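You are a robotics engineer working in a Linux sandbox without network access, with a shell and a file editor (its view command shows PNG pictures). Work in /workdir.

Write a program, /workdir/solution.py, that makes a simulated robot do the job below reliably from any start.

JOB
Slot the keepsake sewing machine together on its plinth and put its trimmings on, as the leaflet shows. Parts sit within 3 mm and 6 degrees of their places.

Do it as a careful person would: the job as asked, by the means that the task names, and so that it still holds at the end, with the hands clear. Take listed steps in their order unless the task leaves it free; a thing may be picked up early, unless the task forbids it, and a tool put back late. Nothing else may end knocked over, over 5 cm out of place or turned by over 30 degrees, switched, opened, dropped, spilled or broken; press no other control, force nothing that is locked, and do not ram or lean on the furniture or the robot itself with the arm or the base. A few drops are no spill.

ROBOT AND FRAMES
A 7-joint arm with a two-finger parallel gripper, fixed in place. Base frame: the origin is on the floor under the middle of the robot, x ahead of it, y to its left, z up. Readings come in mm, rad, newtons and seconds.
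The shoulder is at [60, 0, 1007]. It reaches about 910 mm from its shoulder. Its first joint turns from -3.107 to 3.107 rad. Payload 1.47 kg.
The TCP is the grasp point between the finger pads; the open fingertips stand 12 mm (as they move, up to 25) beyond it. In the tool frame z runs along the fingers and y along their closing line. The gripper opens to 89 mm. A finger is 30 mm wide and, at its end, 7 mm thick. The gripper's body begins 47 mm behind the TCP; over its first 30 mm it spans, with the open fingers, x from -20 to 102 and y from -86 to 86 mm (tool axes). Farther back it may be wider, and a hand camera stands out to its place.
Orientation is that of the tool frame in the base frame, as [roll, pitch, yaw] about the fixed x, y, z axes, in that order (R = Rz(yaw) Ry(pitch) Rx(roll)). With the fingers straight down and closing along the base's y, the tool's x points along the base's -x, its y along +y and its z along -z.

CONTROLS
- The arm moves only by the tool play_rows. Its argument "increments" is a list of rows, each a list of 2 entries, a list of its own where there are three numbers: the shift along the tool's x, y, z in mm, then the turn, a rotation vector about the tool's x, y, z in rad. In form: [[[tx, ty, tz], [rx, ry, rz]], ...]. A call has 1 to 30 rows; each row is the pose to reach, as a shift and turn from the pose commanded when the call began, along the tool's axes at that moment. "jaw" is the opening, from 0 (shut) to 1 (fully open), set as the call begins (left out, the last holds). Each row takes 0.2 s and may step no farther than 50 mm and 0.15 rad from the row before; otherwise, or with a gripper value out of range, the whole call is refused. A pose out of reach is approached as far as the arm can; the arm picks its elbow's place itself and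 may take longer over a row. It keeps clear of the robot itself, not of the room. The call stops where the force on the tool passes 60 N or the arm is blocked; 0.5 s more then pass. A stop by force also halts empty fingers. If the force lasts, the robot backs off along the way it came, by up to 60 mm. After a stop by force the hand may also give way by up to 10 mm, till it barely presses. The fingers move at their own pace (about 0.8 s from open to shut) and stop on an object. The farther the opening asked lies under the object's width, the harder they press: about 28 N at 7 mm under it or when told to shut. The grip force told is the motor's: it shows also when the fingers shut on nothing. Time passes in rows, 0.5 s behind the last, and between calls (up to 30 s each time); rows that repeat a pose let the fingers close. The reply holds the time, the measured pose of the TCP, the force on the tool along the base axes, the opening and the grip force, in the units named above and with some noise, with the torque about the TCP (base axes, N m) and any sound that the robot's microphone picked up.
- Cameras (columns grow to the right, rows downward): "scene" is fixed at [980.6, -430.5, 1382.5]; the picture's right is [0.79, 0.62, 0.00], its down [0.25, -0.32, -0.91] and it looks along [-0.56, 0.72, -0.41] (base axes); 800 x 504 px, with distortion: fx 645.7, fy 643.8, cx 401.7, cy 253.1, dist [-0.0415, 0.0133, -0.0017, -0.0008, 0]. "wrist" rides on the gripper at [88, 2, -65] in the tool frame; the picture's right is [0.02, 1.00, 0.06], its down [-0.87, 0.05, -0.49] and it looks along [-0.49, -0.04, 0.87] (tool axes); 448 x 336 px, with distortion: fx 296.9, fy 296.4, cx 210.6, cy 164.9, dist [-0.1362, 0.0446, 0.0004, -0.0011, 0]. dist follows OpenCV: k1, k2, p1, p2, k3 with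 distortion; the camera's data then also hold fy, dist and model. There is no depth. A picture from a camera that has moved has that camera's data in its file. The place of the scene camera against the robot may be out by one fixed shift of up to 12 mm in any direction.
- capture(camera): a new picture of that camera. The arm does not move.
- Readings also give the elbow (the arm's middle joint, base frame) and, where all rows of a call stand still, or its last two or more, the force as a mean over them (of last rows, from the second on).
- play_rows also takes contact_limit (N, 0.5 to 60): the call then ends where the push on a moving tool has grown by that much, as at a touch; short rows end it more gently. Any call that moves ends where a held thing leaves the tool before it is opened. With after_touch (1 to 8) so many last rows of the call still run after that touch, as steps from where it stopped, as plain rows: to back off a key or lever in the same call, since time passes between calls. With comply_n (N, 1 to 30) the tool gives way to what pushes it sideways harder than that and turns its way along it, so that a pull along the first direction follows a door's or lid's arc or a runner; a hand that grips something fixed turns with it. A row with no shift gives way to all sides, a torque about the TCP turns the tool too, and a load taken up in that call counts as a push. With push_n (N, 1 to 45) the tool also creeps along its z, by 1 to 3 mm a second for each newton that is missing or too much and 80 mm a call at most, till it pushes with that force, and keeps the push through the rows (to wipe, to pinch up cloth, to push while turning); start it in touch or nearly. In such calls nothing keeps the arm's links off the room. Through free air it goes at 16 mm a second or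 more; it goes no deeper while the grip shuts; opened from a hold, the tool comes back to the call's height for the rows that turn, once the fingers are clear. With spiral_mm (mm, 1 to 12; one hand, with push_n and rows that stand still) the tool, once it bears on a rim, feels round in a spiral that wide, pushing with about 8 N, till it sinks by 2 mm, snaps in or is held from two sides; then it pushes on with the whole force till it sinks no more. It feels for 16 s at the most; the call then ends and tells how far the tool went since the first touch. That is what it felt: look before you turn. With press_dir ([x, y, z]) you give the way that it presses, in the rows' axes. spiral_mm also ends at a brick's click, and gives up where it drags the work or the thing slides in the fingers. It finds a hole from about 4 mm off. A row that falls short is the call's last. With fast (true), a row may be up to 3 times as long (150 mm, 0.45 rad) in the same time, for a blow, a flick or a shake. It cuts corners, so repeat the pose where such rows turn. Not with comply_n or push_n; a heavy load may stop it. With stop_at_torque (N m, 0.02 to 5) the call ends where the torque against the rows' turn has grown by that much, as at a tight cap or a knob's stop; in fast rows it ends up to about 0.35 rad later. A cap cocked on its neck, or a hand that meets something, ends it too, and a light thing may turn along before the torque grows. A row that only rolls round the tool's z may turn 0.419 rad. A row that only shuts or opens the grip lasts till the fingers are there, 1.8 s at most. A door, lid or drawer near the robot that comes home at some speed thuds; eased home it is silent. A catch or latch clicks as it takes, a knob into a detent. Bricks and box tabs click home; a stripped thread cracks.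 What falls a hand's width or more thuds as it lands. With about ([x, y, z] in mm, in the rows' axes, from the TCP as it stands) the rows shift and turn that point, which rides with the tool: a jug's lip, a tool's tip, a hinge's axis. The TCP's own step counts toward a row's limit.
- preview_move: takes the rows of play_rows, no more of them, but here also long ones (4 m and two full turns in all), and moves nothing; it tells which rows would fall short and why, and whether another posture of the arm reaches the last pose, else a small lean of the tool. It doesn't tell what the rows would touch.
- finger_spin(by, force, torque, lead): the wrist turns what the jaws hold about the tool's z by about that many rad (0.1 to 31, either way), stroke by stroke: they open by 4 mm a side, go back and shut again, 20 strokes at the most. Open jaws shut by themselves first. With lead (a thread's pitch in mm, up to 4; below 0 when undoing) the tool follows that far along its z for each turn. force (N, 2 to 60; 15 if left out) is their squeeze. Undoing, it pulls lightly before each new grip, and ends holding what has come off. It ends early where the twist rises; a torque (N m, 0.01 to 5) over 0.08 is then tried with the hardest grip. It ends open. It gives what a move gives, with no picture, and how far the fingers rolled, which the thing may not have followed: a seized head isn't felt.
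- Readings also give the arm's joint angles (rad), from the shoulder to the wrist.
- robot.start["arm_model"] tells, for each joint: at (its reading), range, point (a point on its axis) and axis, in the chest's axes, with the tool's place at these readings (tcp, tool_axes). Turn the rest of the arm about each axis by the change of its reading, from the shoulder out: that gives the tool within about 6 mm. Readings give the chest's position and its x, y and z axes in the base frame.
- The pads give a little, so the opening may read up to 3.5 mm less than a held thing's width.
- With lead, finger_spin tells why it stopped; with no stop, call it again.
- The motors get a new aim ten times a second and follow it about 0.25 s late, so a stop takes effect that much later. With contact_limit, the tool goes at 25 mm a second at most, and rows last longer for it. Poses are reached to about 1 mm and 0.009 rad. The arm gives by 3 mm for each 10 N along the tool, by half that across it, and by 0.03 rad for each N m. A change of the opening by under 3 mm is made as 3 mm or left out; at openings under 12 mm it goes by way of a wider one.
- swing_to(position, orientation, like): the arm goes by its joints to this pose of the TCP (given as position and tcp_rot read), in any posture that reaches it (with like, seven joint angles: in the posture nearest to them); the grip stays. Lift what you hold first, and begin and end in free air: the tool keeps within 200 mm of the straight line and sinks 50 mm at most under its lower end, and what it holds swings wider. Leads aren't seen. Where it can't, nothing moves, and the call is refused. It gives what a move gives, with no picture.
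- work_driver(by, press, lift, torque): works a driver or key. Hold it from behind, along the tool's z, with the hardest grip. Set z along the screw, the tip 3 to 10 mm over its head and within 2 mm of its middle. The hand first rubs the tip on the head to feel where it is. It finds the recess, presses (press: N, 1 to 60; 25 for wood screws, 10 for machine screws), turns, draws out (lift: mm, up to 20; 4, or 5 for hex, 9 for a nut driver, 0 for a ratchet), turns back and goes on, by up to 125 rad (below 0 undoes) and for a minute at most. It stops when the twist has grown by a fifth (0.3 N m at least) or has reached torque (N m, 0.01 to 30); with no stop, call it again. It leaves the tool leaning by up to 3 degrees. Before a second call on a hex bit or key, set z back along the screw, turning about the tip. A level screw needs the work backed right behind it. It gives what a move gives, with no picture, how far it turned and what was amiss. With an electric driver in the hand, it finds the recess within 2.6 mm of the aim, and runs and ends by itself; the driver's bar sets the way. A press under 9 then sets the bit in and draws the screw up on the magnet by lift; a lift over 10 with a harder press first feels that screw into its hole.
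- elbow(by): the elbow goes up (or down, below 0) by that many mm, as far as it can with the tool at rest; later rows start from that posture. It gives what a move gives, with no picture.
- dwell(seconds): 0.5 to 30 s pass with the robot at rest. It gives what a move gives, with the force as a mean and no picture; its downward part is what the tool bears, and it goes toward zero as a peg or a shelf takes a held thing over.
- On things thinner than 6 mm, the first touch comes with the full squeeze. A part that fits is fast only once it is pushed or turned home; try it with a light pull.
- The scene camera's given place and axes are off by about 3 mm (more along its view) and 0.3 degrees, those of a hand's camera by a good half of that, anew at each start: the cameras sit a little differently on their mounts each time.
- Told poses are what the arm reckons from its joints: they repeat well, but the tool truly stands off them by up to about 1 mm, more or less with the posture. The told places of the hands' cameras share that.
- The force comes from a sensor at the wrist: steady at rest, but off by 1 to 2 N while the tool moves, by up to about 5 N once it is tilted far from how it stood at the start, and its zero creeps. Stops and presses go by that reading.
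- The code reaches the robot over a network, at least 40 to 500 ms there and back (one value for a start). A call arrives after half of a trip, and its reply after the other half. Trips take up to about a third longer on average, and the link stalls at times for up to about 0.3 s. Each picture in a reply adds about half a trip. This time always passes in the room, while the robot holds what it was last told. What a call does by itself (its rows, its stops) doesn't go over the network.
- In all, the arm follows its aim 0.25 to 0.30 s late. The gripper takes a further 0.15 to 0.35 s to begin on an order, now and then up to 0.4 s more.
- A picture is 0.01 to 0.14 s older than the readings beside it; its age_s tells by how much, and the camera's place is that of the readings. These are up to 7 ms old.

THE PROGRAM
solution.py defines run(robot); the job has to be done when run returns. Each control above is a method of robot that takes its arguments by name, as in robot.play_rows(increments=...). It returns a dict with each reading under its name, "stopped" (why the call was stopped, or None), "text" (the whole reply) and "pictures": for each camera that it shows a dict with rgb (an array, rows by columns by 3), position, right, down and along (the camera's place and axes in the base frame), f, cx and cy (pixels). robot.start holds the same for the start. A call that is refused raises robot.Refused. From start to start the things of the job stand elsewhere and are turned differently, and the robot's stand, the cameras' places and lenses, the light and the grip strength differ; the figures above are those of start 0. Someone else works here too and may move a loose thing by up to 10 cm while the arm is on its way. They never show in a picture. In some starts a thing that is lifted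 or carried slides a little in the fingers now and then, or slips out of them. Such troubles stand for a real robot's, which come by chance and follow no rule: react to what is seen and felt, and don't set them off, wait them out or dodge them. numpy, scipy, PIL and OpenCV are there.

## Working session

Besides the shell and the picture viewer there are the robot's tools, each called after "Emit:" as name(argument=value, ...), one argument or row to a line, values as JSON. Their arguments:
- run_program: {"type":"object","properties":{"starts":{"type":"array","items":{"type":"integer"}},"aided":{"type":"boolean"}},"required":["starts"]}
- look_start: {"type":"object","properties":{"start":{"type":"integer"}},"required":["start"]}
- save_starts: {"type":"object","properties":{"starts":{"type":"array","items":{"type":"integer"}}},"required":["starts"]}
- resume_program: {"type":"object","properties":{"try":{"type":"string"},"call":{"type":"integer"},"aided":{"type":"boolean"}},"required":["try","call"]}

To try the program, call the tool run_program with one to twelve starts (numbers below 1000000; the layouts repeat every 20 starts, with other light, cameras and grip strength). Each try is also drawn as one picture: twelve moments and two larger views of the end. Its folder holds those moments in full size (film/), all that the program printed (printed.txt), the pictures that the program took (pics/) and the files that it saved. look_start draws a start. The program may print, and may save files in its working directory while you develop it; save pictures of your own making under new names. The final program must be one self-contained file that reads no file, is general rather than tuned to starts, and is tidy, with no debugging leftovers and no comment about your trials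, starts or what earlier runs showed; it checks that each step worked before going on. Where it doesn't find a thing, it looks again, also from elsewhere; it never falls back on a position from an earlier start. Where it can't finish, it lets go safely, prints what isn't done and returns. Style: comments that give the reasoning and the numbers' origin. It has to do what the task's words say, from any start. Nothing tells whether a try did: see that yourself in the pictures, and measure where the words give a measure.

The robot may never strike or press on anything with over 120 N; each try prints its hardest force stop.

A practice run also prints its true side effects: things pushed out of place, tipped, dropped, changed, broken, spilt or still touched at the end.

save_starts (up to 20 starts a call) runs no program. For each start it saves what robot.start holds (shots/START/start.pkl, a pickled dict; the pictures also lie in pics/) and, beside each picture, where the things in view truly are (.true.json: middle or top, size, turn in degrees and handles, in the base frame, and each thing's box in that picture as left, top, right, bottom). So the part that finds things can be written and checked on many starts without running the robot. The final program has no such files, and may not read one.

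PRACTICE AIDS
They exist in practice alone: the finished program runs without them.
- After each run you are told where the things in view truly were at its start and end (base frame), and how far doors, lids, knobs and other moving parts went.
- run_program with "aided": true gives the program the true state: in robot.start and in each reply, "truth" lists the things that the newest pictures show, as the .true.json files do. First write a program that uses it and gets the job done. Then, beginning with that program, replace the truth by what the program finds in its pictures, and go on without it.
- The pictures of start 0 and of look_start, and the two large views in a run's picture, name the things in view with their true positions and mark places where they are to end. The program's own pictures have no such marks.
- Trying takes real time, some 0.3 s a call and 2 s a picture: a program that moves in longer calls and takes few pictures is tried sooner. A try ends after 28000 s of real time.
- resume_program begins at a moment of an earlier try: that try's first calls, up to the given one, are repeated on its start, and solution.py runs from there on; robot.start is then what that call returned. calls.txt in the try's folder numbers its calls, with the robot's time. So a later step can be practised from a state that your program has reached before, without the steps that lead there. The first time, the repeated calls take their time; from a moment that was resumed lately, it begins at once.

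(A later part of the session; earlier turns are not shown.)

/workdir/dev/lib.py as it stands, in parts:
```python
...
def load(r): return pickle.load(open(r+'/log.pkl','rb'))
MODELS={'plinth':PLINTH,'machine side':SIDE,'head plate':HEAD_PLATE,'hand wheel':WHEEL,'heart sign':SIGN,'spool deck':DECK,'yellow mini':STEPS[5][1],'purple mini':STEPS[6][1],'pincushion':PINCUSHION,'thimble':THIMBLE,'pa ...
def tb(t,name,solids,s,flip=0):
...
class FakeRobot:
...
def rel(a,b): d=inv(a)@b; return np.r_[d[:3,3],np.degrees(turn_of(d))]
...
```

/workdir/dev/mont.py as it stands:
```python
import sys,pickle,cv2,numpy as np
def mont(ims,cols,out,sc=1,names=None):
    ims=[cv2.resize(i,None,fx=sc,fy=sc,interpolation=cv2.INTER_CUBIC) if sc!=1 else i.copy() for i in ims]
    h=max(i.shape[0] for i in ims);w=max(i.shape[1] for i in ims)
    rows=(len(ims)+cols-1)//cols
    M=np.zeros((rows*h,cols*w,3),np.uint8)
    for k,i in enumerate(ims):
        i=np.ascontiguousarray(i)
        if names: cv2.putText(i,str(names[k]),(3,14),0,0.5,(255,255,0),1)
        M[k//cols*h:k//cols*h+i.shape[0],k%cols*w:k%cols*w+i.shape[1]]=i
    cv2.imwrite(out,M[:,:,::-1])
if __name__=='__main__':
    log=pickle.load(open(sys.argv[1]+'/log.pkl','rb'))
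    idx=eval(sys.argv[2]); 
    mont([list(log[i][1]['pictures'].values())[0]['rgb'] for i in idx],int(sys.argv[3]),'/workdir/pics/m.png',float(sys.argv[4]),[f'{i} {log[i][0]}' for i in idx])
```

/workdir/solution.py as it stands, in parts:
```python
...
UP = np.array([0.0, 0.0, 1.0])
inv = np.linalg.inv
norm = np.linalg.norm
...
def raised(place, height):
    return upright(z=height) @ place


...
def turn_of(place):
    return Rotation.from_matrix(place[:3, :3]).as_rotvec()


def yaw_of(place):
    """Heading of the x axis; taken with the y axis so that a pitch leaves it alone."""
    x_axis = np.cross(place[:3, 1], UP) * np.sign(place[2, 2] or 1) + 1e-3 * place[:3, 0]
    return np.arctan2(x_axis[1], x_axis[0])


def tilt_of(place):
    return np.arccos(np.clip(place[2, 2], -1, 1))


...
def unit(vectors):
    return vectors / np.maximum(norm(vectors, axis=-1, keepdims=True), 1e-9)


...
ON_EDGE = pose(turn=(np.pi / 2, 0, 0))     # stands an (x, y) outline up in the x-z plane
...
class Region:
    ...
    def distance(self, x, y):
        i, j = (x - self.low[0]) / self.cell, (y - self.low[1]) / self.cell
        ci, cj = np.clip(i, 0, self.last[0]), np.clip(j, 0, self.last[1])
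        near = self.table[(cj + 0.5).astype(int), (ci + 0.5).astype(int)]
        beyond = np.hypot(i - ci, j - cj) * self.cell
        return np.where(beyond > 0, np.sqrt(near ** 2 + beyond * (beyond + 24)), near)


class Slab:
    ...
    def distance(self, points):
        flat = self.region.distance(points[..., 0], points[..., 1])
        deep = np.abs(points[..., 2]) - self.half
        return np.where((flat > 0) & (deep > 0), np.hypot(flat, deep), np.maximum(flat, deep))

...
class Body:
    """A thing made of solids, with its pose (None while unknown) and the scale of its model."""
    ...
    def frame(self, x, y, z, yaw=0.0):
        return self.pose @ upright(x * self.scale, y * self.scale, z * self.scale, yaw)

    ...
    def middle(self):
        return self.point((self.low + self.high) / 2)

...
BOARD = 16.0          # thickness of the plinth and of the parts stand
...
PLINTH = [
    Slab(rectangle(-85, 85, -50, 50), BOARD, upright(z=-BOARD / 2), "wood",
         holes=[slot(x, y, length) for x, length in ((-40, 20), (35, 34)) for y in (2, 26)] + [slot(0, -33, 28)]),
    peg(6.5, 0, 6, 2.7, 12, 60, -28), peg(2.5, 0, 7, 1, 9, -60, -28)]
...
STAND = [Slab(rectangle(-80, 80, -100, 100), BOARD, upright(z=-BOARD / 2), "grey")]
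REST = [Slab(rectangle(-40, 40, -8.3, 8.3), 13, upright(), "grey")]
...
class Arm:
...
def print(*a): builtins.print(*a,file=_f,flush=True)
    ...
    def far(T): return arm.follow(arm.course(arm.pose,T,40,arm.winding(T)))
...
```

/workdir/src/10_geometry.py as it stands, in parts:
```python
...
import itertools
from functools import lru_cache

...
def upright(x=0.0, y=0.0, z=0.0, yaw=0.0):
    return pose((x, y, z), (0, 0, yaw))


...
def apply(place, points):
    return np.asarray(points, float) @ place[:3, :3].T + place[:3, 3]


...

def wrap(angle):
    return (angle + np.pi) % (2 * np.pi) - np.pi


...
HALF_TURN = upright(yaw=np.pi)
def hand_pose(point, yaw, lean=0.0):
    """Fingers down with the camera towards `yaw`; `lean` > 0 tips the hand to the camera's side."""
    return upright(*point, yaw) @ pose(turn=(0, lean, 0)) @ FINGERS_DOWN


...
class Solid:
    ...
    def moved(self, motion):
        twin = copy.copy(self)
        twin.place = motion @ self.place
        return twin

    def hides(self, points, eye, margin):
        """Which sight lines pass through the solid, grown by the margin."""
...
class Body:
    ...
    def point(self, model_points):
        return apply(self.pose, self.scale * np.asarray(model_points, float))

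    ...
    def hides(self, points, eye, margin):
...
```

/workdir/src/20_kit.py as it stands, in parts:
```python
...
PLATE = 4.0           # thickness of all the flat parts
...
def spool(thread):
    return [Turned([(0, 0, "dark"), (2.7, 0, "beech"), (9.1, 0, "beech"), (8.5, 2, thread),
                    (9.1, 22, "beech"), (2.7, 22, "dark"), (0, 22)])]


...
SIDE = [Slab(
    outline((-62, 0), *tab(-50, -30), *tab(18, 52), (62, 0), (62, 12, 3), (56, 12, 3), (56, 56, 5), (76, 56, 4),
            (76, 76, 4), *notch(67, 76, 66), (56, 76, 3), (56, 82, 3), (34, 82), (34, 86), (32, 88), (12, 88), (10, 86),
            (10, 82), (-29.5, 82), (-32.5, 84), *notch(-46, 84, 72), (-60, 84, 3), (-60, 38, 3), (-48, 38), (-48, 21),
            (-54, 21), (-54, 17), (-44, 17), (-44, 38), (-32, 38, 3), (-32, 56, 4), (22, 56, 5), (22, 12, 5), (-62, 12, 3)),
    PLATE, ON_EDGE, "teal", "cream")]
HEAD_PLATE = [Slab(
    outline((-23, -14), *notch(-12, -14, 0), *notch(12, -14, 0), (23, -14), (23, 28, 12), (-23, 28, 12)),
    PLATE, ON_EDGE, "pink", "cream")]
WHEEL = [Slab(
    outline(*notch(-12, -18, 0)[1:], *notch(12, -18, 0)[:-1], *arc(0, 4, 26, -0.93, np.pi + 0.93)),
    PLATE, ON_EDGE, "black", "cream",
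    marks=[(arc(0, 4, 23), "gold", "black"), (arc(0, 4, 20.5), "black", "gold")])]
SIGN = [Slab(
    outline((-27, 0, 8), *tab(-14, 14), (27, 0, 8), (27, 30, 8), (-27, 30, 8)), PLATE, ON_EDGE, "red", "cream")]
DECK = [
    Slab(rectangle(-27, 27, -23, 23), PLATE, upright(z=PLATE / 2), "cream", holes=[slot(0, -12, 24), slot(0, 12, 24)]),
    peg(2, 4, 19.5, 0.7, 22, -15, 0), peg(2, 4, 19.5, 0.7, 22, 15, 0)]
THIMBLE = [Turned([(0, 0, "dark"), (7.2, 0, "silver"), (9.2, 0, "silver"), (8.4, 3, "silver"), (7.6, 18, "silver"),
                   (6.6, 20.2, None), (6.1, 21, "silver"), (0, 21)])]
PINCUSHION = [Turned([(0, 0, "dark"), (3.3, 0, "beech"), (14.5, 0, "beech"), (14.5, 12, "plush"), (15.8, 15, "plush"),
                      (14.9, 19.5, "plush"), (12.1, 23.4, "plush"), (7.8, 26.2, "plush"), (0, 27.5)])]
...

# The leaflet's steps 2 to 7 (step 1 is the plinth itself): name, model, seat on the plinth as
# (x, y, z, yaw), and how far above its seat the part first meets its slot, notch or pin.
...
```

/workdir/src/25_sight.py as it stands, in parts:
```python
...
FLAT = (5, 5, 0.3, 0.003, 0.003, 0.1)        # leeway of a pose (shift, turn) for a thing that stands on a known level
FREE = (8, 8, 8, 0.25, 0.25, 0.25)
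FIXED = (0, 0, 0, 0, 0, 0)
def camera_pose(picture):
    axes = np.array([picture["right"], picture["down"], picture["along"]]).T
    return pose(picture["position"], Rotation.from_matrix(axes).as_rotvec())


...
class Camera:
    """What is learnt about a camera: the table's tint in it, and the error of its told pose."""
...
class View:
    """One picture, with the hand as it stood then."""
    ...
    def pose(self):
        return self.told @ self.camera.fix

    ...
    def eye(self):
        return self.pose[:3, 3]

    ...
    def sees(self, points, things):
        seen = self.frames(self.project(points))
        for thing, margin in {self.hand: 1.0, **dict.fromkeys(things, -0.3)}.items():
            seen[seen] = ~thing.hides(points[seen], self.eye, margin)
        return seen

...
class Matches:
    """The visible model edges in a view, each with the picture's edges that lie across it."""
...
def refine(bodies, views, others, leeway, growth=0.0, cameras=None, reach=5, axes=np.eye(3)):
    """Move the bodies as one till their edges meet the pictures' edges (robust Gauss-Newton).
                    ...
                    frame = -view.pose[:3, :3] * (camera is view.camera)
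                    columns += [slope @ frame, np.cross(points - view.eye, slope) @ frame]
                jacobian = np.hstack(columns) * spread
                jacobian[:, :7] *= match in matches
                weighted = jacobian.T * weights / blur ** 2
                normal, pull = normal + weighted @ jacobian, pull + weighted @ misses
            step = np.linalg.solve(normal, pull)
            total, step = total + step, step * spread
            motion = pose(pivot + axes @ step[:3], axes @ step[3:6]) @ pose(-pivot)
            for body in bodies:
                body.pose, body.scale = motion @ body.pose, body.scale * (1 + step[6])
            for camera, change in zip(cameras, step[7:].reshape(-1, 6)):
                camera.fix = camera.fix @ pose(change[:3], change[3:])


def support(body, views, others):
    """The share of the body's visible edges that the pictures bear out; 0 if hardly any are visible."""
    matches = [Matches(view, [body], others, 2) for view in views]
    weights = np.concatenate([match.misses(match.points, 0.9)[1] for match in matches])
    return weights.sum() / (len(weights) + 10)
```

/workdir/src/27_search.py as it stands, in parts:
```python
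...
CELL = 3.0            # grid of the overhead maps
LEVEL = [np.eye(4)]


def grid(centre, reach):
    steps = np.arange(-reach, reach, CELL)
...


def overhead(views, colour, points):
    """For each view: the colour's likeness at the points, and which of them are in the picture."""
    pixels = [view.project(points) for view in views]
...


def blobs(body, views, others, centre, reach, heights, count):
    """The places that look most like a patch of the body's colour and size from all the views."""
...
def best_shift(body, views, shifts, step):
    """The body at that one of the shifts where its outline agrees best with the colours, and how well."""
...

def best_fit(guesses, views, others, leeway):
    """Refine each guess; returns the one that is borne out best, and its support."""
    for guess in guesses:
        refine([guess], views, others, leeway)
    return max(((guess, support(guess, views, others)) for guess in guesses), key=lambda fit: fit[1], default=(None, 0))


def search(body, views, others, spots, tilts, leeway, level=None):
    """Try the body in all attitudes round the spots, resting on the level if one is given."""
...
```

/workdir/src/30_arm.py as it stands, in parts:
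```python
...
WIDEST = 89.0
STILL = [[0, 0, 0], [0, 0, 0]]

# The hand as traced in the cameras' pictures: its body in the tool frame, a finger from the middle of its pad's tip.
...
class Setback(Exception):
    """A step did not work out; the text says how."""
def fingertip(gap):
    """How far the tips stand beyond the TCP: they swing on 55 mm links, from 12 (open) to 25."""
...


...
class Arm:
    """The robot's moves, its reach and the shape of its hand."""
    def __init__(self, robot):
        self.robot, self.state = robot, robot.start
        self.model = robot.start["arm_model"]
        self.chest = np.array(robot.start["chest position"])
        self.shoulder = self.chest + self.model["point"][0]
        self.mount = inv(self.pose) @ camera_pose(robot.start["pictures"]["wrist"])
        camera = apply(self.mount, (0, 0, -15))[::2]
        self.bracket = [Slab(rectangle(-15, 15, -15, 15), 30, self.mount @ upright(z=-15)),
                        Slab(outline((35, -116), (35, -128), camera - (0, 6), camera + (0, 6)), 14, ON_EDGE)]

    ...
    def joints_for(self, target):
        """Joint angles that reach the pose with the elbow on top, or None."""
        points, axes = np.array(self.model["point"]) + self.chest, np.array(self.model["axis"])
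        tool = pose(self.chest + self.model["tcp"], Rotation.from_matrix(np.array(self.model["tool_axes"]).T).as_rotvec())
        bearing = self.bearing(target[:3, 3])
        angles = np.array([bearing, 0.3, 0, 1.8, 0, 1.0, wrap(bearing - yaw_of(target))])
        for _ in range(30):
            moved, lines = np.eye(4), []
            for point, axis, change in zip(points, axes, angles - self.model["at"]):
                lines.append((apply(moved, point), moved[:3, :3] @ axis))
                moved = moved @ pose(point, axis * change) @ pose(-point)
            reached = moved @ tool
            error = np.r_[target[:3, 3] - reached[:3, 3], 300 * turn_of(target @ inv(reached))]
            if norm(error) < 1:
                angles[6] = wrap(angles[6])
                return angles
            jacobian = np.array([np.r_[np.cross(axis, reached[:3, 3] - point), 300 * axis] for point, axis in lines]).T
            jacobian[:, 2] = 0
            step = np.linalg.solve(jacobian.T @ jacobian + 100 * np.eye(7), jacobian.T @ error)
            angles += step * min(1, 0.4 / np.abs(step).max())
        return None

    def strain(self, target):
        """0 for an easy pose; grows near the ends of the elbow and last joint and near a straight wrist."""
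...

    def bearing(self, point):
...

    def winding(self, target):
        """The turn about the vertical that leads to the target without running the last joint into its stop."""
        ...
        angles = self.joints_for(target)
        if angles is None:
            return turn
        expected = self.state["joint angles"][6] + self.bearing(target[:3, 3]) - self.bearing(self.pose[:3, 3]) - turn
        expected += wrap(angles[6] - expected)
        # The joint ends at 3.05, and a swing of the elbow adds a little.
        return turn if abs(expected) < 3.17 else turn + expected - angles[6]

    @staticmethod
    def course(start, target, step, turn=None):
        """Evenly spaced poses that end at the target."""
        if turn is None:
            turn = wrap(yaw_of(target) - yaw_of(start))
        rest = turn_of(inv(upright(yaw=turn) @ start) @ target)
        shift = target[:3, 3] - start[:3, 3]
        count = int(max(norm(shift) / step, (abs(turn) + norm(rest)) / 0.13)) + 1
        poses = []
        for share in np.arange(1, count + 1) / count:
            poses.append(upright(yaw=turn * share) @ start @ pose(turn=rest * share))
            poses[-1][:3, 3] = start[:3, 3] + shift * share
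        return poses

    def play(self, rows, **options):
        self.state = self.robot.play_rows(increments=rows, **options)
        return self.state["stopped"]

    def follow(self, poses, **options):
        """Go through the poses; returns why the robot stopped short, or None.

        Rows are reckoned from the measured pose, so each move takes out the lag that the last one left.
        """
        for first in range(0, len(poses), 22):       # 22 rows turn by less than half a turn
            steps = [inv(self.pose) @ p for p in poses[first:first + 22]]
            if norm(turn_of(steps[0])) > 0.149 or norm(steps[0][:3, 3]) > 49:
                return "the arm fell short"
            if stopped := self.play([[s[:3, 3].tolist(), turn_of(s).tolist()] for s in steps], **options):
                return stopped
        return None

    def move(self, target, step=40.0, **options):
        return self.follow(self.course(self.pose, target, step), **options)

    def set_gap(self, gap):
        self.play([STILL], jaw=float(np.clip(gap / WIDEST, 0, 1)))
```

```bash
cd /workdir && python - <<'E'
p='src/20_kit.py'; s=open(p).read()
a=s.index("# The leaflet's steps")
s=s[:a]+'''# Turns that leave a part looking the same.
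ONE_WAY = [np.eye(4)]
TWO_WAYS = [np.eye(4), HALF_TURN]
ANY_WAY = [upright(yaw=k * np.pi / 12) for k in range(24)]
EITHER_END = ANY_WAY + [turn @ pose((0, 0, 22), (0, np.pi, 0)) for turn in ANY_WAY]

# Where a part can be pinched: the point (x, z) between the pads, whether they close across the
# part's faces or along its x axis, and its width there.  The first pinch is the best.
FACES, ENDS = 0.0, np.pi / 2
Pinch = namedtuple("Pinch", "x z way width")
Kind = namedtuple("Kind", "solids colour twins pinches slots", defaults=[()])      # slots: its places in the stand
KINDS = {
    "side": Kind(SIDE, "teal", ONE_WAY, [Pinch(14, 69, FACES, PLATE), Pinch(39, 34, ENDS, 34), Pinch(42, 69, FACES, PLATE),
                                         Pinch(-30, 69, FACES, PLATE)], [(0, 78, 0), (0, 28, 0)]),
    "head plate": Kind(HEAD_PLATE, "pink", TWO_WAYS, [Pinch(0, 22, FACES, PLATE), Pinch(0, 7, ENDS, 46)], [(-44, -25, 2), (42, -25, 2)]),
    "hand wheel": Kind(WHEEL, "gold", TWO_WAYS, [Pinch(0, 26, FACES, PLATE), Pinch(0, 4, ENDS, 52)], [(-44, -25, 6), (42, -25, 6)]),
    "heart sign": Kind(SIGN, "red", TWO_WAYS, [Pinch(0, 16, ENDS, 54), Pinch(0, 22, FACES, PLATE)], [(0, -78, 0)]),
    "spool deck": Kind(DECK, "cream", TWO_WAYS, [Pinch(0, 14, ENDS, 34), Pinch(0, 2, ENDS, 54)]),
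    "yellow spool": Kind(spool("yellow"), "yellow", EITHER_END, [Pinch(0, 13, FACES, 18)]),
    "purple spool": Kind(spool("purple"), "purple", EITHER_END, [Pinch(0, 13, FACES, 18)]),
    "thimble": Kind(THIMBLE, "silver", ANY_WAY, [Pinch(0, 12, FACES, 17.5)]),
    "pincushion": Kind(PINCUSHION, "plush", ANY_WAY, [Pinch(0, 13, FACES, 31.5)]),
}

# The leaflet's steps 2 to 7 (step 1 is the plinth itself): the part, its seat on the plinth as
# (x, y, z, yaw), and how far above its seat it first meets its slot, notch or pin.
STEPS = [
    ("side", (0, 26, 0, 0), 11),
    ("side", (0, 2, 0, 0), 11),
    ("head plate", (-46, 14, 72, np.pi / 2), 26),
    ("hand wheel", (67, 14, 66, np.pi / 2), 28),
    ("spool deck", (22, 14, 82, 0), 6),
    ("yellow spool", (7, 14, 86, 0), 18),
    ("purple spool", (37, 14, 86, 0), 18),
    ("thimble", (60, -28, 0, 0), 12),
    ("pincushion", (-60, -28, 0, 0), 9),
    ("heart sign", (0, -34, 0, 0), 11),
]


class Part(Body):
    def __init__(self, name, seat, entry):
        self.kind, self.seat, self.entry = KINDS[name], seat, entry
        super().__init__(name, self.kind.solids, colour=self.kind.colour)

'''
open(p,'w').write(s)
p='src/10_geometry.py'; s=open(p).read()
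s=s.replace('from functools','from collections import namedtuple\nfrom functools')
s=s.replace('''def wrap(angle):''','''def about(point, turn):
    """The motion that turns about a point."""
    return pose(point, turn) @ pose(-np.asarray(point))


def wrap(angle):''')
open(p,'w').write(s)
p='src/25_sight.py'; s=open(p).read()
s=s.replace("pose(pivot + axes @ step[:3], axes @ step[3:6]) @ pose(-pivot)","pose(axes @ step[:3]) @ about(pivot, axes @ step[3:6])")
open(p,'w').write(s)
p='src/27_search.py'; s=open(p).read()
s=s.replace('LEVEL = [np.eye(4)]\n','').replace('''def best_fit(guesses, views, others, leeway):''','''def best_fit(guesses, views, others, leeway, **options):''').replace("refine([guess], views, others, leeway)","refine([guess], views, others, leeway, **options)")
open(p,'w').write(s)
p='src/30_arm.py'; s=open(p).read()
s=s.replace("moved @ pose(point, axis * change) @ pose(-point)","moved @ about(point, axis * change)")
s=s.replace('''    def set_gap(self, gap):''','''    def lift_elbow(self):
        """The arm lets its elbow wander sideways as the hand turns, till the first joint runs out."""
        if abs(self.state["joint angles"][2]) > 0.35:
            self.state = self.robot.elbow(by=200)

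    def set_gap(self, gap):''')
open(p,'w').write(s)
E
cat > dev/t_elbow.py <<'E'
import pickle
def run(robot):
    f=open('dbg.txt','w'); arm=Arm(robot); log=[('start',robot.start)]
    def aim(c,yaw,d,lean=0):
        H=hand_pose((0,0,0),yaw,lean); H[:3,3]=c-apply(H@arm.mount,(0,-.08*d,d)); H[2,3]=max(H[2,3],741+150); return H
    c=np.array([t for t in robot.start['truth'] if 'plinth' in t['name']][0]['centre']); b=arm.bearing(c)
    at=lambda db:np.array([60+520*np.cos(b+db),520*np.sin(b+db),741])
    for k,(q,dy,d,lean) in enumerate([(at(.7),2,400,0),(at(.25),2,400,0),(at(-.2),2,400,0),(at(-.6),2,400,0),(c,2,235,0),(c,.7,235,-.45),(c,-.7,235,-.45),(c,-2,235,0),(at(-.3),-2,360,0),(at(.5),-2,360,0)]):
        T=aim(q,arm.bearing(q)+dy,d,lean); t=arm.state['time_s']
        s=arm.follow(arm.course(arm.pose,T,40,arm.winding(T))); print(k,s,np.round(arm.state['joint angles'],2),np.round(arm.joints_for(T),2),arm.state['elbow'][2],round(arm.state['time_s']-t,1),file=f)
        if abs(arm.state['joint angles'][2])>.35:
            t=arm.state['time_s']
            try: arm.lift_elbow(); print('    elbow',np.round(arm.state['joint angles'],2),arm.state['elbow'][2],np.round(arm.pose[:3,3]-T[:3,3],1),round(arm.state['time_s']-t,1),[l for l in arm.state['text'].split('\n') if 'elbow' in l and not l.startswith('elbow:')],file=f)
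            except robot.Refused as e: print('    refused',e,file=f)
        arm.state=robot.dwell(seconds=.5); cp=robot.capture(camera='wrist'); log.append(('over%d'%k,{**arm.state,**cp}))
        print('      settle',np.round(camera_pose(cp['pictures']['wrist'])[:3,3]-(arm.pose@arm.mount)[:3,3],1),np.round(arm.pose[:3,3]-T[:3,3],1),file=f)
    log.append(('scene0',{**arm.state,**robot.capture(camera='scene')}))
    f.close(); pickle.dump(log,open('log.pkl','wb'))
E
cat src/10* src/20* src/25* src/30* dev/t_elbow.py > solution.py; python -c "import solution"
```

```text
(no output)
```

Emit:
run_program(
  starts=[27,30,28,26],
  aided=true,
)

```text
start 27: the program ran to its end; ended at 51 s after 40 calls; force stops 0; side effects: none; picture: runs/010_start27/film.png
truly, at the start (base frame, mm): slotted plinth middle [544.0, 398.0, 754.0], turned -52.0 degrees; machine side middle [382.0, 543.0, 792.0], turned -53.0 degrees; machine side middle [344.0, 515.0, 792.0], turned -53.0 degrees; pink head plate middle [274.0, 524.0, 764.0], turned 127.0 degrees; hand wheel middle [323.0, 457.0, 767.0], turned 127.0 degrees; heart sign middle [258.0, 459.0, 765.0], turned 127.0 degrees; spool deck middle [716.0, 220.0, 751.0], turned 24.0 degrees; yellow miniature spool middle [614.0, 261.0, 751.0], turned -129.0 degrees; purple miniature spool middle [421.0, 319.0, 751.0], turned 119.0 degrees; pink pincushion middle [680.0, 321.0, 753.0], turned 138.0 degrees; silver thimble middle [338.0, 376.0, 750.0], turned 114.0 degrees; grey rest middle [670.0, 277.0, 746.0], turned -45.0 degrees
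truly, at the end (base frame, mm): slotted plinth middle [544.0, 398.0, 754.0], turned -52.0 degrees; machine side middle [382.0, 543.0, 792.0], turned -53.0 degrees; machine side middle [344.0, 515.0, 792.0], turned -53.0 degrees; pink head plate middle [274.0, 524.0, 764.0], turned 127.0 degrees; hand wheel middle [323.0, 457.0, 767.0], turned 127.0 degrees; heart sign middle [258.0, 459.0, 765.0], turned 127.0 degrees; spool deck middle [716.0, 220.0, 751.0], turned 24.0 degrees; yellow miniature spool middle [614.0, 261.0, 751.0], turned -129.0 degrees; purple miniature spool middle [421.0, 319.0, 751.0], turned 119.0 degrees; pink pincushion middle [680.0, 321.0, 753.0], turned 138.0 degrees; silver thimble middle [338.0, 376.0, 750.0], turned 114.0 degrees; grey parts stand middle [318.0, 504.0, 748.0], turned -53.0 degrees; small cream petal ring middle [172.0, 578.0, 748.0], turned 24.0 degrees; leaf spray middle [271.0, 664.0, 747.0], turned -45.0 degrees; large red petal ring middle [112.0, 639.0, 749.0], turned -22.0 degrees; keepsake leaflet middle [638.0, 513.0, 883.0], turned -45.0 degrees

start 30: the program ran to its end; ended at 38 s after 32 calls; force stops 0; side effects: none; picture: runs/010_start30/film.png
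truly, at the start (base frame, mm): slotted plinth middle [500.0, 293.0, 755.0], turned -28.0 degrees; machine side middle [404.0, 534.0, 794.0], turned -54.0 degrees; machine side middle [365.0, 505.0, 794.0], turned -54.0 degrees; pink head plate middle [294.0, 514.0, 765.0], turned 126.0 degrees; hand wheel middle [344.0, 447.0, 768.0], turned 126.0 degrees; heart sign middle [278.0, 450.0, 766.0], turned 126.0 degrees; spool deck middle [348.0, 308.0, 752.0], turned -13.0 degrees; yellow miniature spool middle [735.0, 231.0, 752.0], turned 77.0 degrees; purple miniature spool middle [400.0, 209.0, 752.0], turned -101.0 degrees; pink pincushion middle [557.0, 362.0, 754.0], turned 144.0 degrees; silver thimble middle [510.0, 187.0, 751.0], turned 124.0 degrees; grey rest middle [596.0, 161.0, 747.0], turned -4.0 degrees; keepsake leaflet middle [640.0, 457.0, 881.0], turned -56.0 degrees; grey parts stand middle [339.0, 494.0, 749.0], turned -54.0 degrees
truly, at the end (base frame, mm): slotted plinth middle [500.0, 293.0, 755.0], turned -28.0 degrees; machine side middle [404.0, 534.0, 794.0], turned -54.0 degrees; machine side middle [365.0, 505.0, 794.0], turned -54.0 degrees; pink head plate middle [294.0, 514.0, 765.0], turned 126.0 degrees; hand wheel middle [344.0, 447.0, 768.0], turned 126.0 degrees; heart sign middle [278.0, 450.0, 766.0], turned 126.0 degrees; spool deck middle [348.0, 308.0, 752.0], turned -13.0 degrees; yellow miniature spool middle [735.0, 231.0, 752.0], turned 77.0 degrees; purple miniature spool middle [400.0, 209.0, 752.0], turned -101.0 degrees; pink pincushion middle [557.0, 362.0, 754.0], turned 144.0 degrees; silver thimble middle [510.0, 187.0, 751.0], turned 124.0 degrees; grey parts stand middle [339.0, 494.0, 749.0], turned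 -54.0 degrees; keepsake leaflet middle [640.0, 457.0, 881.0], turned -56.0 degrees; small cream petal ring middle [193.0, 608.0, 749.0], turned 13.0 degrees; leaf spray middle [307.0, 674.0, 747.0], turned -56.0 degrees; grey rest middle [596.0, 161.0, 747.0], turned -4.0 degrees

start 28: the program ran to its end; ended at 43 s after 36 calls; force stops 0; side effects: none; picture: runs/010_start28/film.png
truly, at the start (base frame, mm): slotted plinth middle [552.0, 349.0, 749.0], turned -53.0 degrees; machine side middle [484.0, 532.0, 789.0], turned -65.0 degrees; machine side middle [440.0, 511.0, 789.0], turned -65.0 degrees; pink head plate middle [371.0, 535.0, 760.0], turned 115.0 degrees; hand wheel middle [407.0, 458.0, 763.0], turned 115.0 degrees; heart sign middle [343.0, 473.0, 761.0], turned 115.0 degrees; spool deck middle [704.0, 150.0, 746.0], turned 159.0 degrees; yellow miniature spool middle [648.0, 105.0, 746.0], turned -46.0 degrees; purple miniature spool middle [842.0, 262.0, 746.0], turned 131.0 degrees; pink pincushion middle [509.0, 186.0, 749.0], turned 8.0 degrees; silver thimble middle [409.0, 309.0, 746.0], turned 2.0 degrees; small cream petal ring middle [250.0, 576.0, 744.0], turned 18.0 degrees; large red petal ring middle [197.0, 642.0, 744.0], turned -28.0 degrees; grey parts stand middle [412.0, 506.0, 743.0], turned -65.0 degrees
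truly, at the end (base frame, mm): slotted plinth middle [552.0, 349.0, 749.0], turned -53.0 degrees; machine side middle [484.0, 532.0, 789.0], turned -65.0 degrees; machine side middle [440.0, 511.0, 789.0], turned -65.0 degrees; pink head plate middle [371.0, 535.0, 760.0], turned 115.0 degrees; hand wheel middle [407.0, 458.0, 763.0], turned 115.0 degrees; heart sign middle [343.0, 473.0, 761.0], turned 115.0 degrees; spool deck middle [704.0, 150.0, 746.0], turned 159.0 degrees; yellow miniature spool middle [648.0, 105.0, 746.0], turned -46.0 degrees; purple miniature spool middle [842.0, 262.0, 746.0], turned 131.0 degrees; pink pincushion middle [509.0, 186.0, 749.0], turned 8.0 degrees; silver thimble middle [409.0, 309.0, 746.0], turned 2.0 degrees; grey parts stand middle [412.0, 506.0, 743.0], turned -65.0 degrees; small cream petal ring middle [250.0, 576.0, 744.0], turned 18.0 degrees; leaf spray middle [357.0, 653.0, 742.0], turned -51.0 degrees; large red petal ring middle [197.0, 642.0, 744.0], turned -28.0 degrees; small purple petal ring middle [275.0, 713.0, 743.0], turned -5.0 degrees

start 26: the program ran to its end; ended at 44 s after 35 calls; force stops 0; side effects: none; picture: runs/010_start26/film.png
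truly, at the start (base frame, mm): slotted plinth middle [487.0, 507.0, 761.0], turned -53.0 degrees; machine side middle [375.0, 675.0, 800.0], turned -31.0 degrees; machine side middle [350.0, 633.0, 800.0], turned -31.0 degrees; pink head plate middle [281.0, 615.0, 771.0], turned 149.0 degrees; hand wheel middle [353.0, 572.0, 774.0], turned 149.0 degrees; heart sign middle [291.0, 548.0, 772.0], turned 149.0 degrees; spool deck middle [431.0, 340.0, 758.0], turned 34.0 degrees; yellow miniature spool middle [538.0, 408.0, 758.0], turned 25.0 degrees; purple miniature spool middle [524.0, 304.0, 758.0], turned -47.0 degrees; pink pincushion middle [384.0, 396.0, 760.0], turned -38.0 degrees; silver thimble middle [596.0, 254.0, 757.0], turned -94.0 degrees; grey parts stand middle [330.0, 613.0, 755.0], turned -31.0 degrees; keepsake leaflet middle [623.0, 593.0, 892.0], turned -49.0 degrees; grey rest middle [618.0, 345.0, 755.0], turned -61.0 degrees; small cream petal ring middle [162.0, 687.0, 755.0], turned 20.0 degrees
truly, at the end (base frame, mm): slotted plinth middle [487.0, 507.0, 761.0], turned -53.0 degrees; machine side middle [375.0, 675.0, 800.0], turned -31.0 degrees; machine side middle [350.0, 633.0, 800.0], turned -31.0 degrees; pink head plate middle [281.0, 615.0, 771.0], turned 149.0 degrees; hand wheel middle [353.0, 572.0, 774.0], turned 149.0 degrees; heart sign middle [291.0, 548.0, 772.0], turned 149.0 degrees; spool deck middle [431.0, 340.0, 758.0], turned 34.0 degrees; yellow miniature spool middle [538.0, 408.0, 758.0], turned 25.0 degrees; purple miniature spool middle [524.0, 304.0, 758.0], turned -47.0 degrees; pink pincushion middle [384.0, 396.0, 760.0], turned -38.0 degrees; silver thimble middle [596.0, 254.0, 757.0], turned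 -94.0 degrees; grey parts stand middle [330.0, 613.0, 755.0], turned -31.0 degrees; small cream petal ring middle [162.0, 687.0, 755.0], turned 20.0 degrees; large red petal ring middle [106.0, 751.0, 756.0], turned -26.0 degrees; leaf spray middle [266.0, 766.0, 753.0], turned -49.0 degrees; small purple petal ring middle [181.0, 824.0, 755.0], turned -3.0 degrees
```

```bash
cd /workdir && cut -c1-200 runs/010_start27/dbg.txt; grep -v settle runs/010_start28/dbg.txt | cut -c1-200
```

```text
0 None [ 1.92  0.01 -0.43  1.8   0.    1.34 -1.9 ] [ 1.49  0.01  0.    1.8  -0.    1.33 -1.9 ] 1300.1 4.2
    elbow [ 1.92  0.01 -0.43  1.8   0.    1.34 -1.9 ] 1300.0 [ 0.4 -0.7  1.2] 0.9 []
      settle [-0.2 -0.   0.2] [ 0.4 -0.7  1.2]
1 None [ 1.63  0.01 -0.59  1.8   0.01  1.33 -1.9 ] [ 1.04  0.01  0.    1.8  -0.    1.33 -1.9 ] 1299.0 2.8
    elbow [ 1.63  0.01 -0.59  1.8   0.01  1.33 -1.9 ] 1299.0 [-1.5  1.1 -1.9] 0.9 []
      settle [-0.2 -0.2 -0.1] [-1.5  1.1 -1.8]
2 None [ 1.35  0.01 -0.77  1.8   0.01  1.34 -1.9 ] [ 0.59  0.01  0.    1.8  -0.    1.33 -1.9 ] 1300.0 2.0
    elbow [ 1.35  0.   -0.77  1.8   0.01  1.34 -1.9 ] 1300.0 [-0.6 -1.2  0.8] 0.9 []
      settle [-0.2  0.1 -0.2] [-0.6 -1.2  0.8]
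3 None [ 1.1   0.02 -0.92  1.79  0.01  1.34 -1.9 ] [ 0.19  0.01  0.    1.8  -0.    1.33 -1.9 ] 1299.0 1.8
    elbow [ 1.1   0.02 -0.92  1.79  0.01  1.34 -1.9 ] 1299.0 [-0.2  0.7  0.1] 0.9 []
      settle [ 0.1 -0.1  0.1] [-0.2  0.7  0.1]
4 None [ 1.16  0.64 -0.66  1.44  0.41  1.19 -2.24] [ 0.68  0.55  0.    1.46  0.    1.13 -2.01] 1215.9 2.6
    elbow [ 1.04  0.6  -0.48  1.46  0.29  1.16 -2.17] 1224.0 [-0.1 -0.   0.6] 1.1 []
      settle [-0.1 -0.2 -0. ] [ 0.  -0.   0.7]
5 None [ 1.07  0.3  -0.56  2.02  0.81  0.7  -1.43] [ 0.55  0.25  0.    2.05  0.6   0.61 -1.3 ] 1273.0 4.4
    elbow [ 1.07  0.3  -0.56  2.02  0.81  0.7  -1.43] 1273.0 [ 1.2 -0.2  0. ] 0.9 []
      settle [0.3 0.  0.1] [ 1.2 -0.2  0. ]
6 None [ 1.92  0.66 -1.17  1.99  0.44  0.6   0.61] [ 0.86  0.3   0.    1.98 -0.59  0.64  1.31] 1225.1 3.0
    elbow [ 1.33  0.34 -0.51  2.   -0.34  0.58  1.15] 1268.0 [0.6 0.4 0.7] 1.6 []
      settle [ 0.2 -0.  -0. ] [ 0.3 -0.2  0.1]
7 None [ 1.01  0.68 -0.49  1.32  0.32  1.22  1.82] [0.68 0.62 0.   1.35 0.   1.17 1.99] 1205.1 3.6
    elbow [ 0.9   0.65 -0.32  1.33  0.2   1.2   1.88] 1210.0 [-0.2  0.8  0.2] 1.1 []
      settle [ 0.1 -0.  -0.2] [-0.3  0.8 -0. ]
8 None [ 0.76  0.15 -0.5   1.76  0.07  1.26  1.84] [ 0.29  0.13  0.    1.76 -0.    1.25  1.9 ] 1290.0 2.2
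    elbow [ 0.75  0.15 -0.5   1.76  0.08  1.25  1.84] 1290.0 [ 0.9 -0.6 -0.2] 1.0 []
      settle [ 0.1 -0.   0.2] [ 0.9 -0.5 -0.2]
9 None [ 1.13  0.13 -0.04  1.76  0.    1.25  1.9 ] [ 1.09  0.13  0.    1.76 -0.    1.25  1.9 ] 1291.0 3.0
      settle [-0.1  0.  -0.4] [ 0.6  0.6 -0.4]
0 None [ 1.41  0.05  0.06  1.77 -0.    1.32 -1.84] [ 1.47  0.04  0.    1.78  0.    1.31 -1.85] 1297.0 1.0
1 None [ 1.14  0.05 -0.12  1.77  0.01  1.32 -1.86] [ 1.02  0.04  0.    1.78  0.    1.31 -1.85] 1297.2 2.2
2 None [ 0.88  0.04 -0.32  1.79  0.01  1.31 -1.86] [ 0.57  0.04  0.    1.78  0.    1.31 -1.85] 1298.1 2.2
3 None [ 0.64  0.05 -0.49  1.78  0.03  1.32 -1.87] [ 0.17  0.04  0.    1.78  0.    1.31 -1.85] 1297.0 2.1
    elbow [ 0.64  0.05 -0.49  1.78  0.03  1.32 -1.87] 1297.0 [-0.7 -0.1 -0.4] 0.9 []
4 None [ 0.88  0.52 -0.3   1.56  0.16  1.08 -2.08] [ 0.64  0.5   0.    1.57  0.    1.07 -1.98] 1236.0 2.4
5 None [ 0.83  0.26 -0.38  2.06  0.74  0.66 -1.39] [ 0.47  0.24  0.    2.07  0.61  0.61 -1.31] 1278.1 3.6
    elbow [ 0.83  0.26 -0.38  2.06  0.74  0.66 -1.39] 1278.1 [-0.6 -0.4  0. ] 0.9 []
6 None [ 1.8   0.47 -1.1   2.12  0.14  0.5   0.78] [ 0.75  0.23  0.    2.09 -0.61  0.6   1.3 ] 1258.1 3.0
    elbow [ 1.53  0.32 -0.81  2.12 -0.22  0.51  1.03] 1274.0 [0.  0.1 0.4] 1.2 []
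7 None [ 1.17  0.61 -0.74  1.57  0.44  1.14  1.72] [0.6  0.48 0.   1.6  0.   1.06 1.98] 1225.1 3.6
    elbow [ 0.83  0.5  -0.29  1.59  0.16  1.08  1.88] 1239.9 [0.3 0.  0.1] 1.3 []
8 None [ 0.66  0.06 -0.47  1.87  0.03  1.21  1.86] [0.2  0.06 0.   1.86 0.   1.21 1.88] 1295.9 2.9
    elbow [ 0.66  0.06 -0.47  1.87  0.03  1.21  1.86] 1295.9 [-1.   0.5 -0.1] 1.0 []
9 None [ 1.01  0.06 -0.02  1.86  0.    1.22  1.88] [1.   0.06 0.   1.86 0.   1.21 1.88] 1296.0 3.5
```

```bash
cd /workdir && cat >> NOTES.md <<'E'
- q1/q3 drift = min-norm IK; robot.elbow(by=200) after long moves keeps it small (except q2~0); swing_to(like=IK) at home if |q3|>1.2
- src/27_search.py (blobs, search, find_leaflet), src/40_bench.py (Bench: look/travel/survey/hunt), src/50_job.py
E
cat > src/40_bench.py <<'E'
# ---------------------------------------------- the table and what stands on it

TABLE_HEIGHT = 740.0      # an ordinary table; only the first search begins there
FOUND = 0.22              # support of a true match; bare table or another thing gives under 0.15
HEADROOM = 14.0           # kept over everything on the way


def lying(part):
    """The tilts in which a part comes to rest on a flat top."""
    if part.round:
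        return [pose(turn=(0, angle, 0)) for angle in (0, np.pi / 2, np.pi)]
    # Upside down, the deck rests on one edge and its pins: atan(18 / 23) short of half a turn.
    angle = np.pi / 2 if part.kind.slots else np.pi - 0.66
    return [pose(turn=(way * angle, 0, 0)) for way in (0, 1, -1)]


def leaning(part):
    """Tilts in steps of about 0.35 rad, for a part that leans on something."""
    return [pose(turn=(0, tilt, 0)) @ upright(yaw=spin) for tilt in np.linspace(0, np.pi, 11)
            for spin in np.linspace(0, 2 * np.pi / len(part.kind.twins), 1 + int(18 * np.sin(tilt) / len(part.kind.twins)), endpoint=False)]


class Bench:
    """Knows where things are, keeps that up to date, and moves the hand about over them."""

    def __init__(self, robot):
        self.robot, self.arm = robot, Arm(robot)
        self.cameras = {name: Camera(picture, name == "wrist") for name, picture in robot.start["pictures"].items()}
        self.level = TABLE_HEIGHT
        self.plinth = Body("plinth", PLINTH, scale=0.96, colour="wood")
        self.stand, self.rest = Body("parts stand", STAND, colour="grey"), Body("rest", REST, colour="grey")
        self.leaflet = None
        self.parts = [Part(*step) for step in STEPS]
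        self.machine = [self.plinth]          # and the parts that sit in their places

    def things(self, *but):
        return [thing for thing in [self.plinth, self.stand, self.rest, self.leaflet, *self.parts]
                if thing and thing.pose is not None and thing not in but]

    def view(self, name, picture):
        return View(self.cameras[name], picture, self.arm.hand(round(self.arm.gap)).at(self.arm.pose))

    def look(self, name="wrist"):
        self.arm.settle()
        return self.view(name, self.robot.capture(camera=name)["pictures"][name])

    # ......................................................... getting about

    def terrain(self, *but):
        """A function that tells how far points must rise to keep their headroom, also sideways."""
        heights = np.full((800, 800), self.level, np.float32)

        def cells(points):
            return tuple((points[:, :2] / CELL + 400.5).astype(int).clip(0, 799).T)

        for thing in self.things(*but):
            skin = thing.skin()
            np.maximum.at(heights, cells(skin), skin[:, 2])
        heights = cv2.dilate(heights, cv2.getStructuringElement(cv2.MORPH_ELLIPSE, (9, 9))) + HEADROOM
        return lambda points: (heights[cells(points)] - points[:, 2]).max()

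    def travel(self, target, load=None):
        """Take the hand, and the part in it, to the target or as low over it as is free all round.

        The way follows the terrain, so that a part is never carried higher than need be.
        """
        arm, start = self.arm, self.arm.pose
        points = arm.skin(round(arm.gap))
        if load:
            points = np.vstack([points, apply(inv(start), load.skin())])
        rise = self.terrain(load)
        course = [start] + arm.course(start, target, 10, arm.winding(target), 0.06)
        needed = np.array([place[2, 3] + rise(apply(place, points)) for place in course])
        lowest = min(start[2, 3], target[2, 3]) if load else [place[2, 3] for place in course]
        needed = np.maximum(ndimage.maximum_filter1d(needed, 3), lowest)
        needed[[0, -1]] = np.maximum(needed[[0, -1]], (start[2, 3], target[2, 3]))
        needed = np.minimum(np.maximum.accumulate(needed), np.maximum.accumulate(needed[::-1])[::-1])
        arm.go([raised(place, height - place[2, 3]) for place, height in zip(course, needed)], 20 if load else 35)
        arm.lift_elbow()

    def viewpoint(self, point, heading, distance, lean=0.0):
        """The hand's pose that sets its camera on the point, from `heading` off the arm's bearing."""
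        hand = hand_pose((0, 0, 0), self.arm.bearing(point) + heading, lean)
        hand[:3, 3] = point - apply(hand @ self.arm.mount, (0, -0.1 * distance, distance))      # above the fingers in the picture
        return hand

    def look_from(self, place):
        self.travel(place)
        return self.look()

    def look_round(self, thing, count, distance=200, load=None):
        """Pictures of a thing from the free sides on which least of it is hidden."""
        skin, rise, options = thing.skin(6), self.terrain(load), []
        for heading, lean in itertools.product(np.linspace(-2.5, 2.5, 11), (0.15, -0.3)):
            hand = self.viewpoint(thing.middle, heading, distance, lean)
            hand = hand @ pose(-self.arm.mount[:3, 2] * max(0, 1.3 * rise(apply(hand, self.arm.skin(round(self.arm.gap))))))
            eye = (hand @ self.arm.mount)[:3, 3]
            hidden = np.any([other.hides(skin, eye, 0) for other in self.things(thing, load)] or [0], axis=0).mean()
            options.append((3 * hidden + self.arm.strain(hand) + norm(eye - thing.middle) / 150, hand, unit(eye - thing.middle)))
        views = []
        for _ in range(count):
            _, hand, side = min(options, key=lambda option: option[0] + 0.15 * abs(self.arm.winding(option[1])))
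            self.travel(hand, load)
            views.append(self.look())
            options = [(cost + 3 * max(0, 0.7 - norm(other - side)), place, other) for cost, place, other in options]
        return views

    def sweep(self, bearing, turns, heading):
        """Pictures from high up, along an arc through the middle of the arm's reach."""
        points = [apply(upright(*self.arm.shoulder[:2], self.level, bearing + turn), (530, 0, 0)) for turn in turns]
        return [self.look_from(self.viewpoint(point, heading, 400)) for point in points]

    # ......................................................... the first look

    def survey(self):
        """Find everything, and measure the kit's scale, the table's height and the cameras' errors."""
        plinth, wrist, scene = self.plinth, self.cameras["wrist"], self.cameras["scene"]
        unsure = (8, 8, 8, 0.003, 0.003, 0.1)
        first = [self.view(*picture) for picture in self.robot.start["pictures"].items()]
        spots = blobs(plinth, first, [], self.arm.shoulder, 800, [self.level + BOARD], 3)
        for spot in spots:
            bearing = self.arm.bearing(spot)
            views = self.sweep(bearing, (0.65, 0.25, -0.15, -0.55), 2.0)
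            found, share = search(plinth, views, [], blobs(plinth, views, [], spot, 400, [self.level + BOARD], 2), ONE_WAY, unsure)
            if share > 1.5 * FOUND:
                break
        else:
            raise Setback("the plinth is nowhere to be seen")
        plinth.pose, self.level = found.pose, found.lowest
        self.find_leaflet(views)
        # Seen from all sides, the plinth shows up the camera's error.  At 260 mm the fingers clear the stand's plates.
        close = [self.viewpoint(plinth.middle, heading, 260, lean) for heading, lean in ((2.2, 0), (0.8, -0.4), (-0.8, -0.4), (-2.2, 0))]
        views += [self.look_from(raised(hand, max(0, self.level + 150 - hand[2, 3]))) for hand in close]
        views += self.sweep(bearing, (-0.35, 0.45), -2.0)
        for reach in (10, 4):
            refine([plinth], views, [], unsure, 0.03, {wrist: (2, 2, 3, 0.004, 0.004, 0.004)}, reach)
        plinth.pose = upright(*plinth.pose[:3, 3], yaw_of(plinth.pose))
        self.level = plinth.lowest
        self.find_leaflet(views)
        for thing in [self.stand, self.rest, *self.parts]:
            thing.scale = plinth.scale
        self.find_stand(views)
        self.find_loose(views)

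        overview = self.look("scene")
        shifts = np.array(list(itertools.product(np.arange(-20, 21, 2), np.arange(-20, 21, 2), [0]))) @ overview.pose[:3, :3].T
        scene.fix = pose((plinth.middle - best_shift(plinth, [overview], shifts, 4)[1].middle) @ overview.pose[:3, :3])
        refine(self.things(self.leaflet, self.rest), [overview], [], FIXED, 0, {scene: (5, 5, 10, 0.006, 0.006, 0.006)})

    def find_leaflet(self, views):
        self.leaflet = find_leaflet(views, self.level, self.plinth.middle, self.arm.bearing(self.plinth.middle))

    def find_stand(self, views):
        """The grey stand is found by way of a teal side in it; then each plate is tried in each slot that takes it."""
        side, stand, others = self.parts[0], self.stand, self.things()
        top = self.plinth.pose[2, 3]
        spots = blobs(side, views, others, self.plinth.middle, 500, [top + 45], 2)
        found, share = search(side, views, others, spots, ONE_WAY, FLAT, top + side.low[2] * side.scale)
        if share < FOUND:
            return
        guesses = [stand.at(found.pose @ way @ pose(-stand.scale * np.array(slot))) for way in TWO_WAYS for slot in side.kind.slots]
        stand.pose = best_fit(guesses, views, others + [found], FLAT)[0].pose
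        for part in self.parts:
            found, share = best_fit([part.at(place) for place in self.free_slots(part)], views, self.things(), FLAT)
            if share > FOUND:
                part.pose = found.pose

    def free_slots(self, part):
        places = [self.stand.frame(*slot) @ way for slot in part.kind.slots for way in TWO_WAYS if self.stand.pose is not None]
        return [place for place in places if all(norm(other.pose[:3, 3] - place[:3, 3]) > 20 for other in self.things(part))]

    def find_loose(self, views):
        """The small things that stand on the table; the deck may also lie on the rest."""
        for thing in [part for part in self.parts if not part.kind.slots] + [self.rest]:
            if thing.pose is None:
                others = self.things()
                spots = blobs(thing, views, others, self.plinth.middle, 450, [self.level + 15], 10)
                tilts = [np.eye(4), ON_EDGE] if thing is self.rest else ONE_WAY
                leeway = (FREE,) if thing.solids is DECK else (FLAT, self.level)
                found, share = search(thing, views, others, spots, tilts, *leeway)
                if share > FOUND:
                    thing.pose = self.rested(found)

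    # ......................................................... keeping track

    def rested(self, thing):
        """The thing's pose, laid true where it all but lies flat on the table or a board."""
        axis = np.abs(thing.pose[2, :3]).argmax()
        turn = np.cross(thing.pose[:3, axis] * np.sign(thing.pose[2, axis]), UP)
        if norm(turn) > (0.15 if thing.round else 0.05):
            return thing.pose
        flat = thing.at(about(thing.middle, turn) @ thing.pose)
        gap = min((level - flat.lowest for level in (self.level, self.plinth.pose[2, 3])), key=abs)
        return raised(flat.pose, gap) if abs(gap) < 2.5 else thing.pose

    def track(self, thing, views):
        """Correct a thing's pose from new pictures; False if it is not there."""
        standing = tilt_of(thing.pose) < 0.03
        found, share = best_fit([thing.at(thing.pose)], views, self.things(thing), FLAT if standing else FREE)
        if share > FOUND:
            thing.pose = found.pose if standing else self.rested(found)
        return share > FOUND

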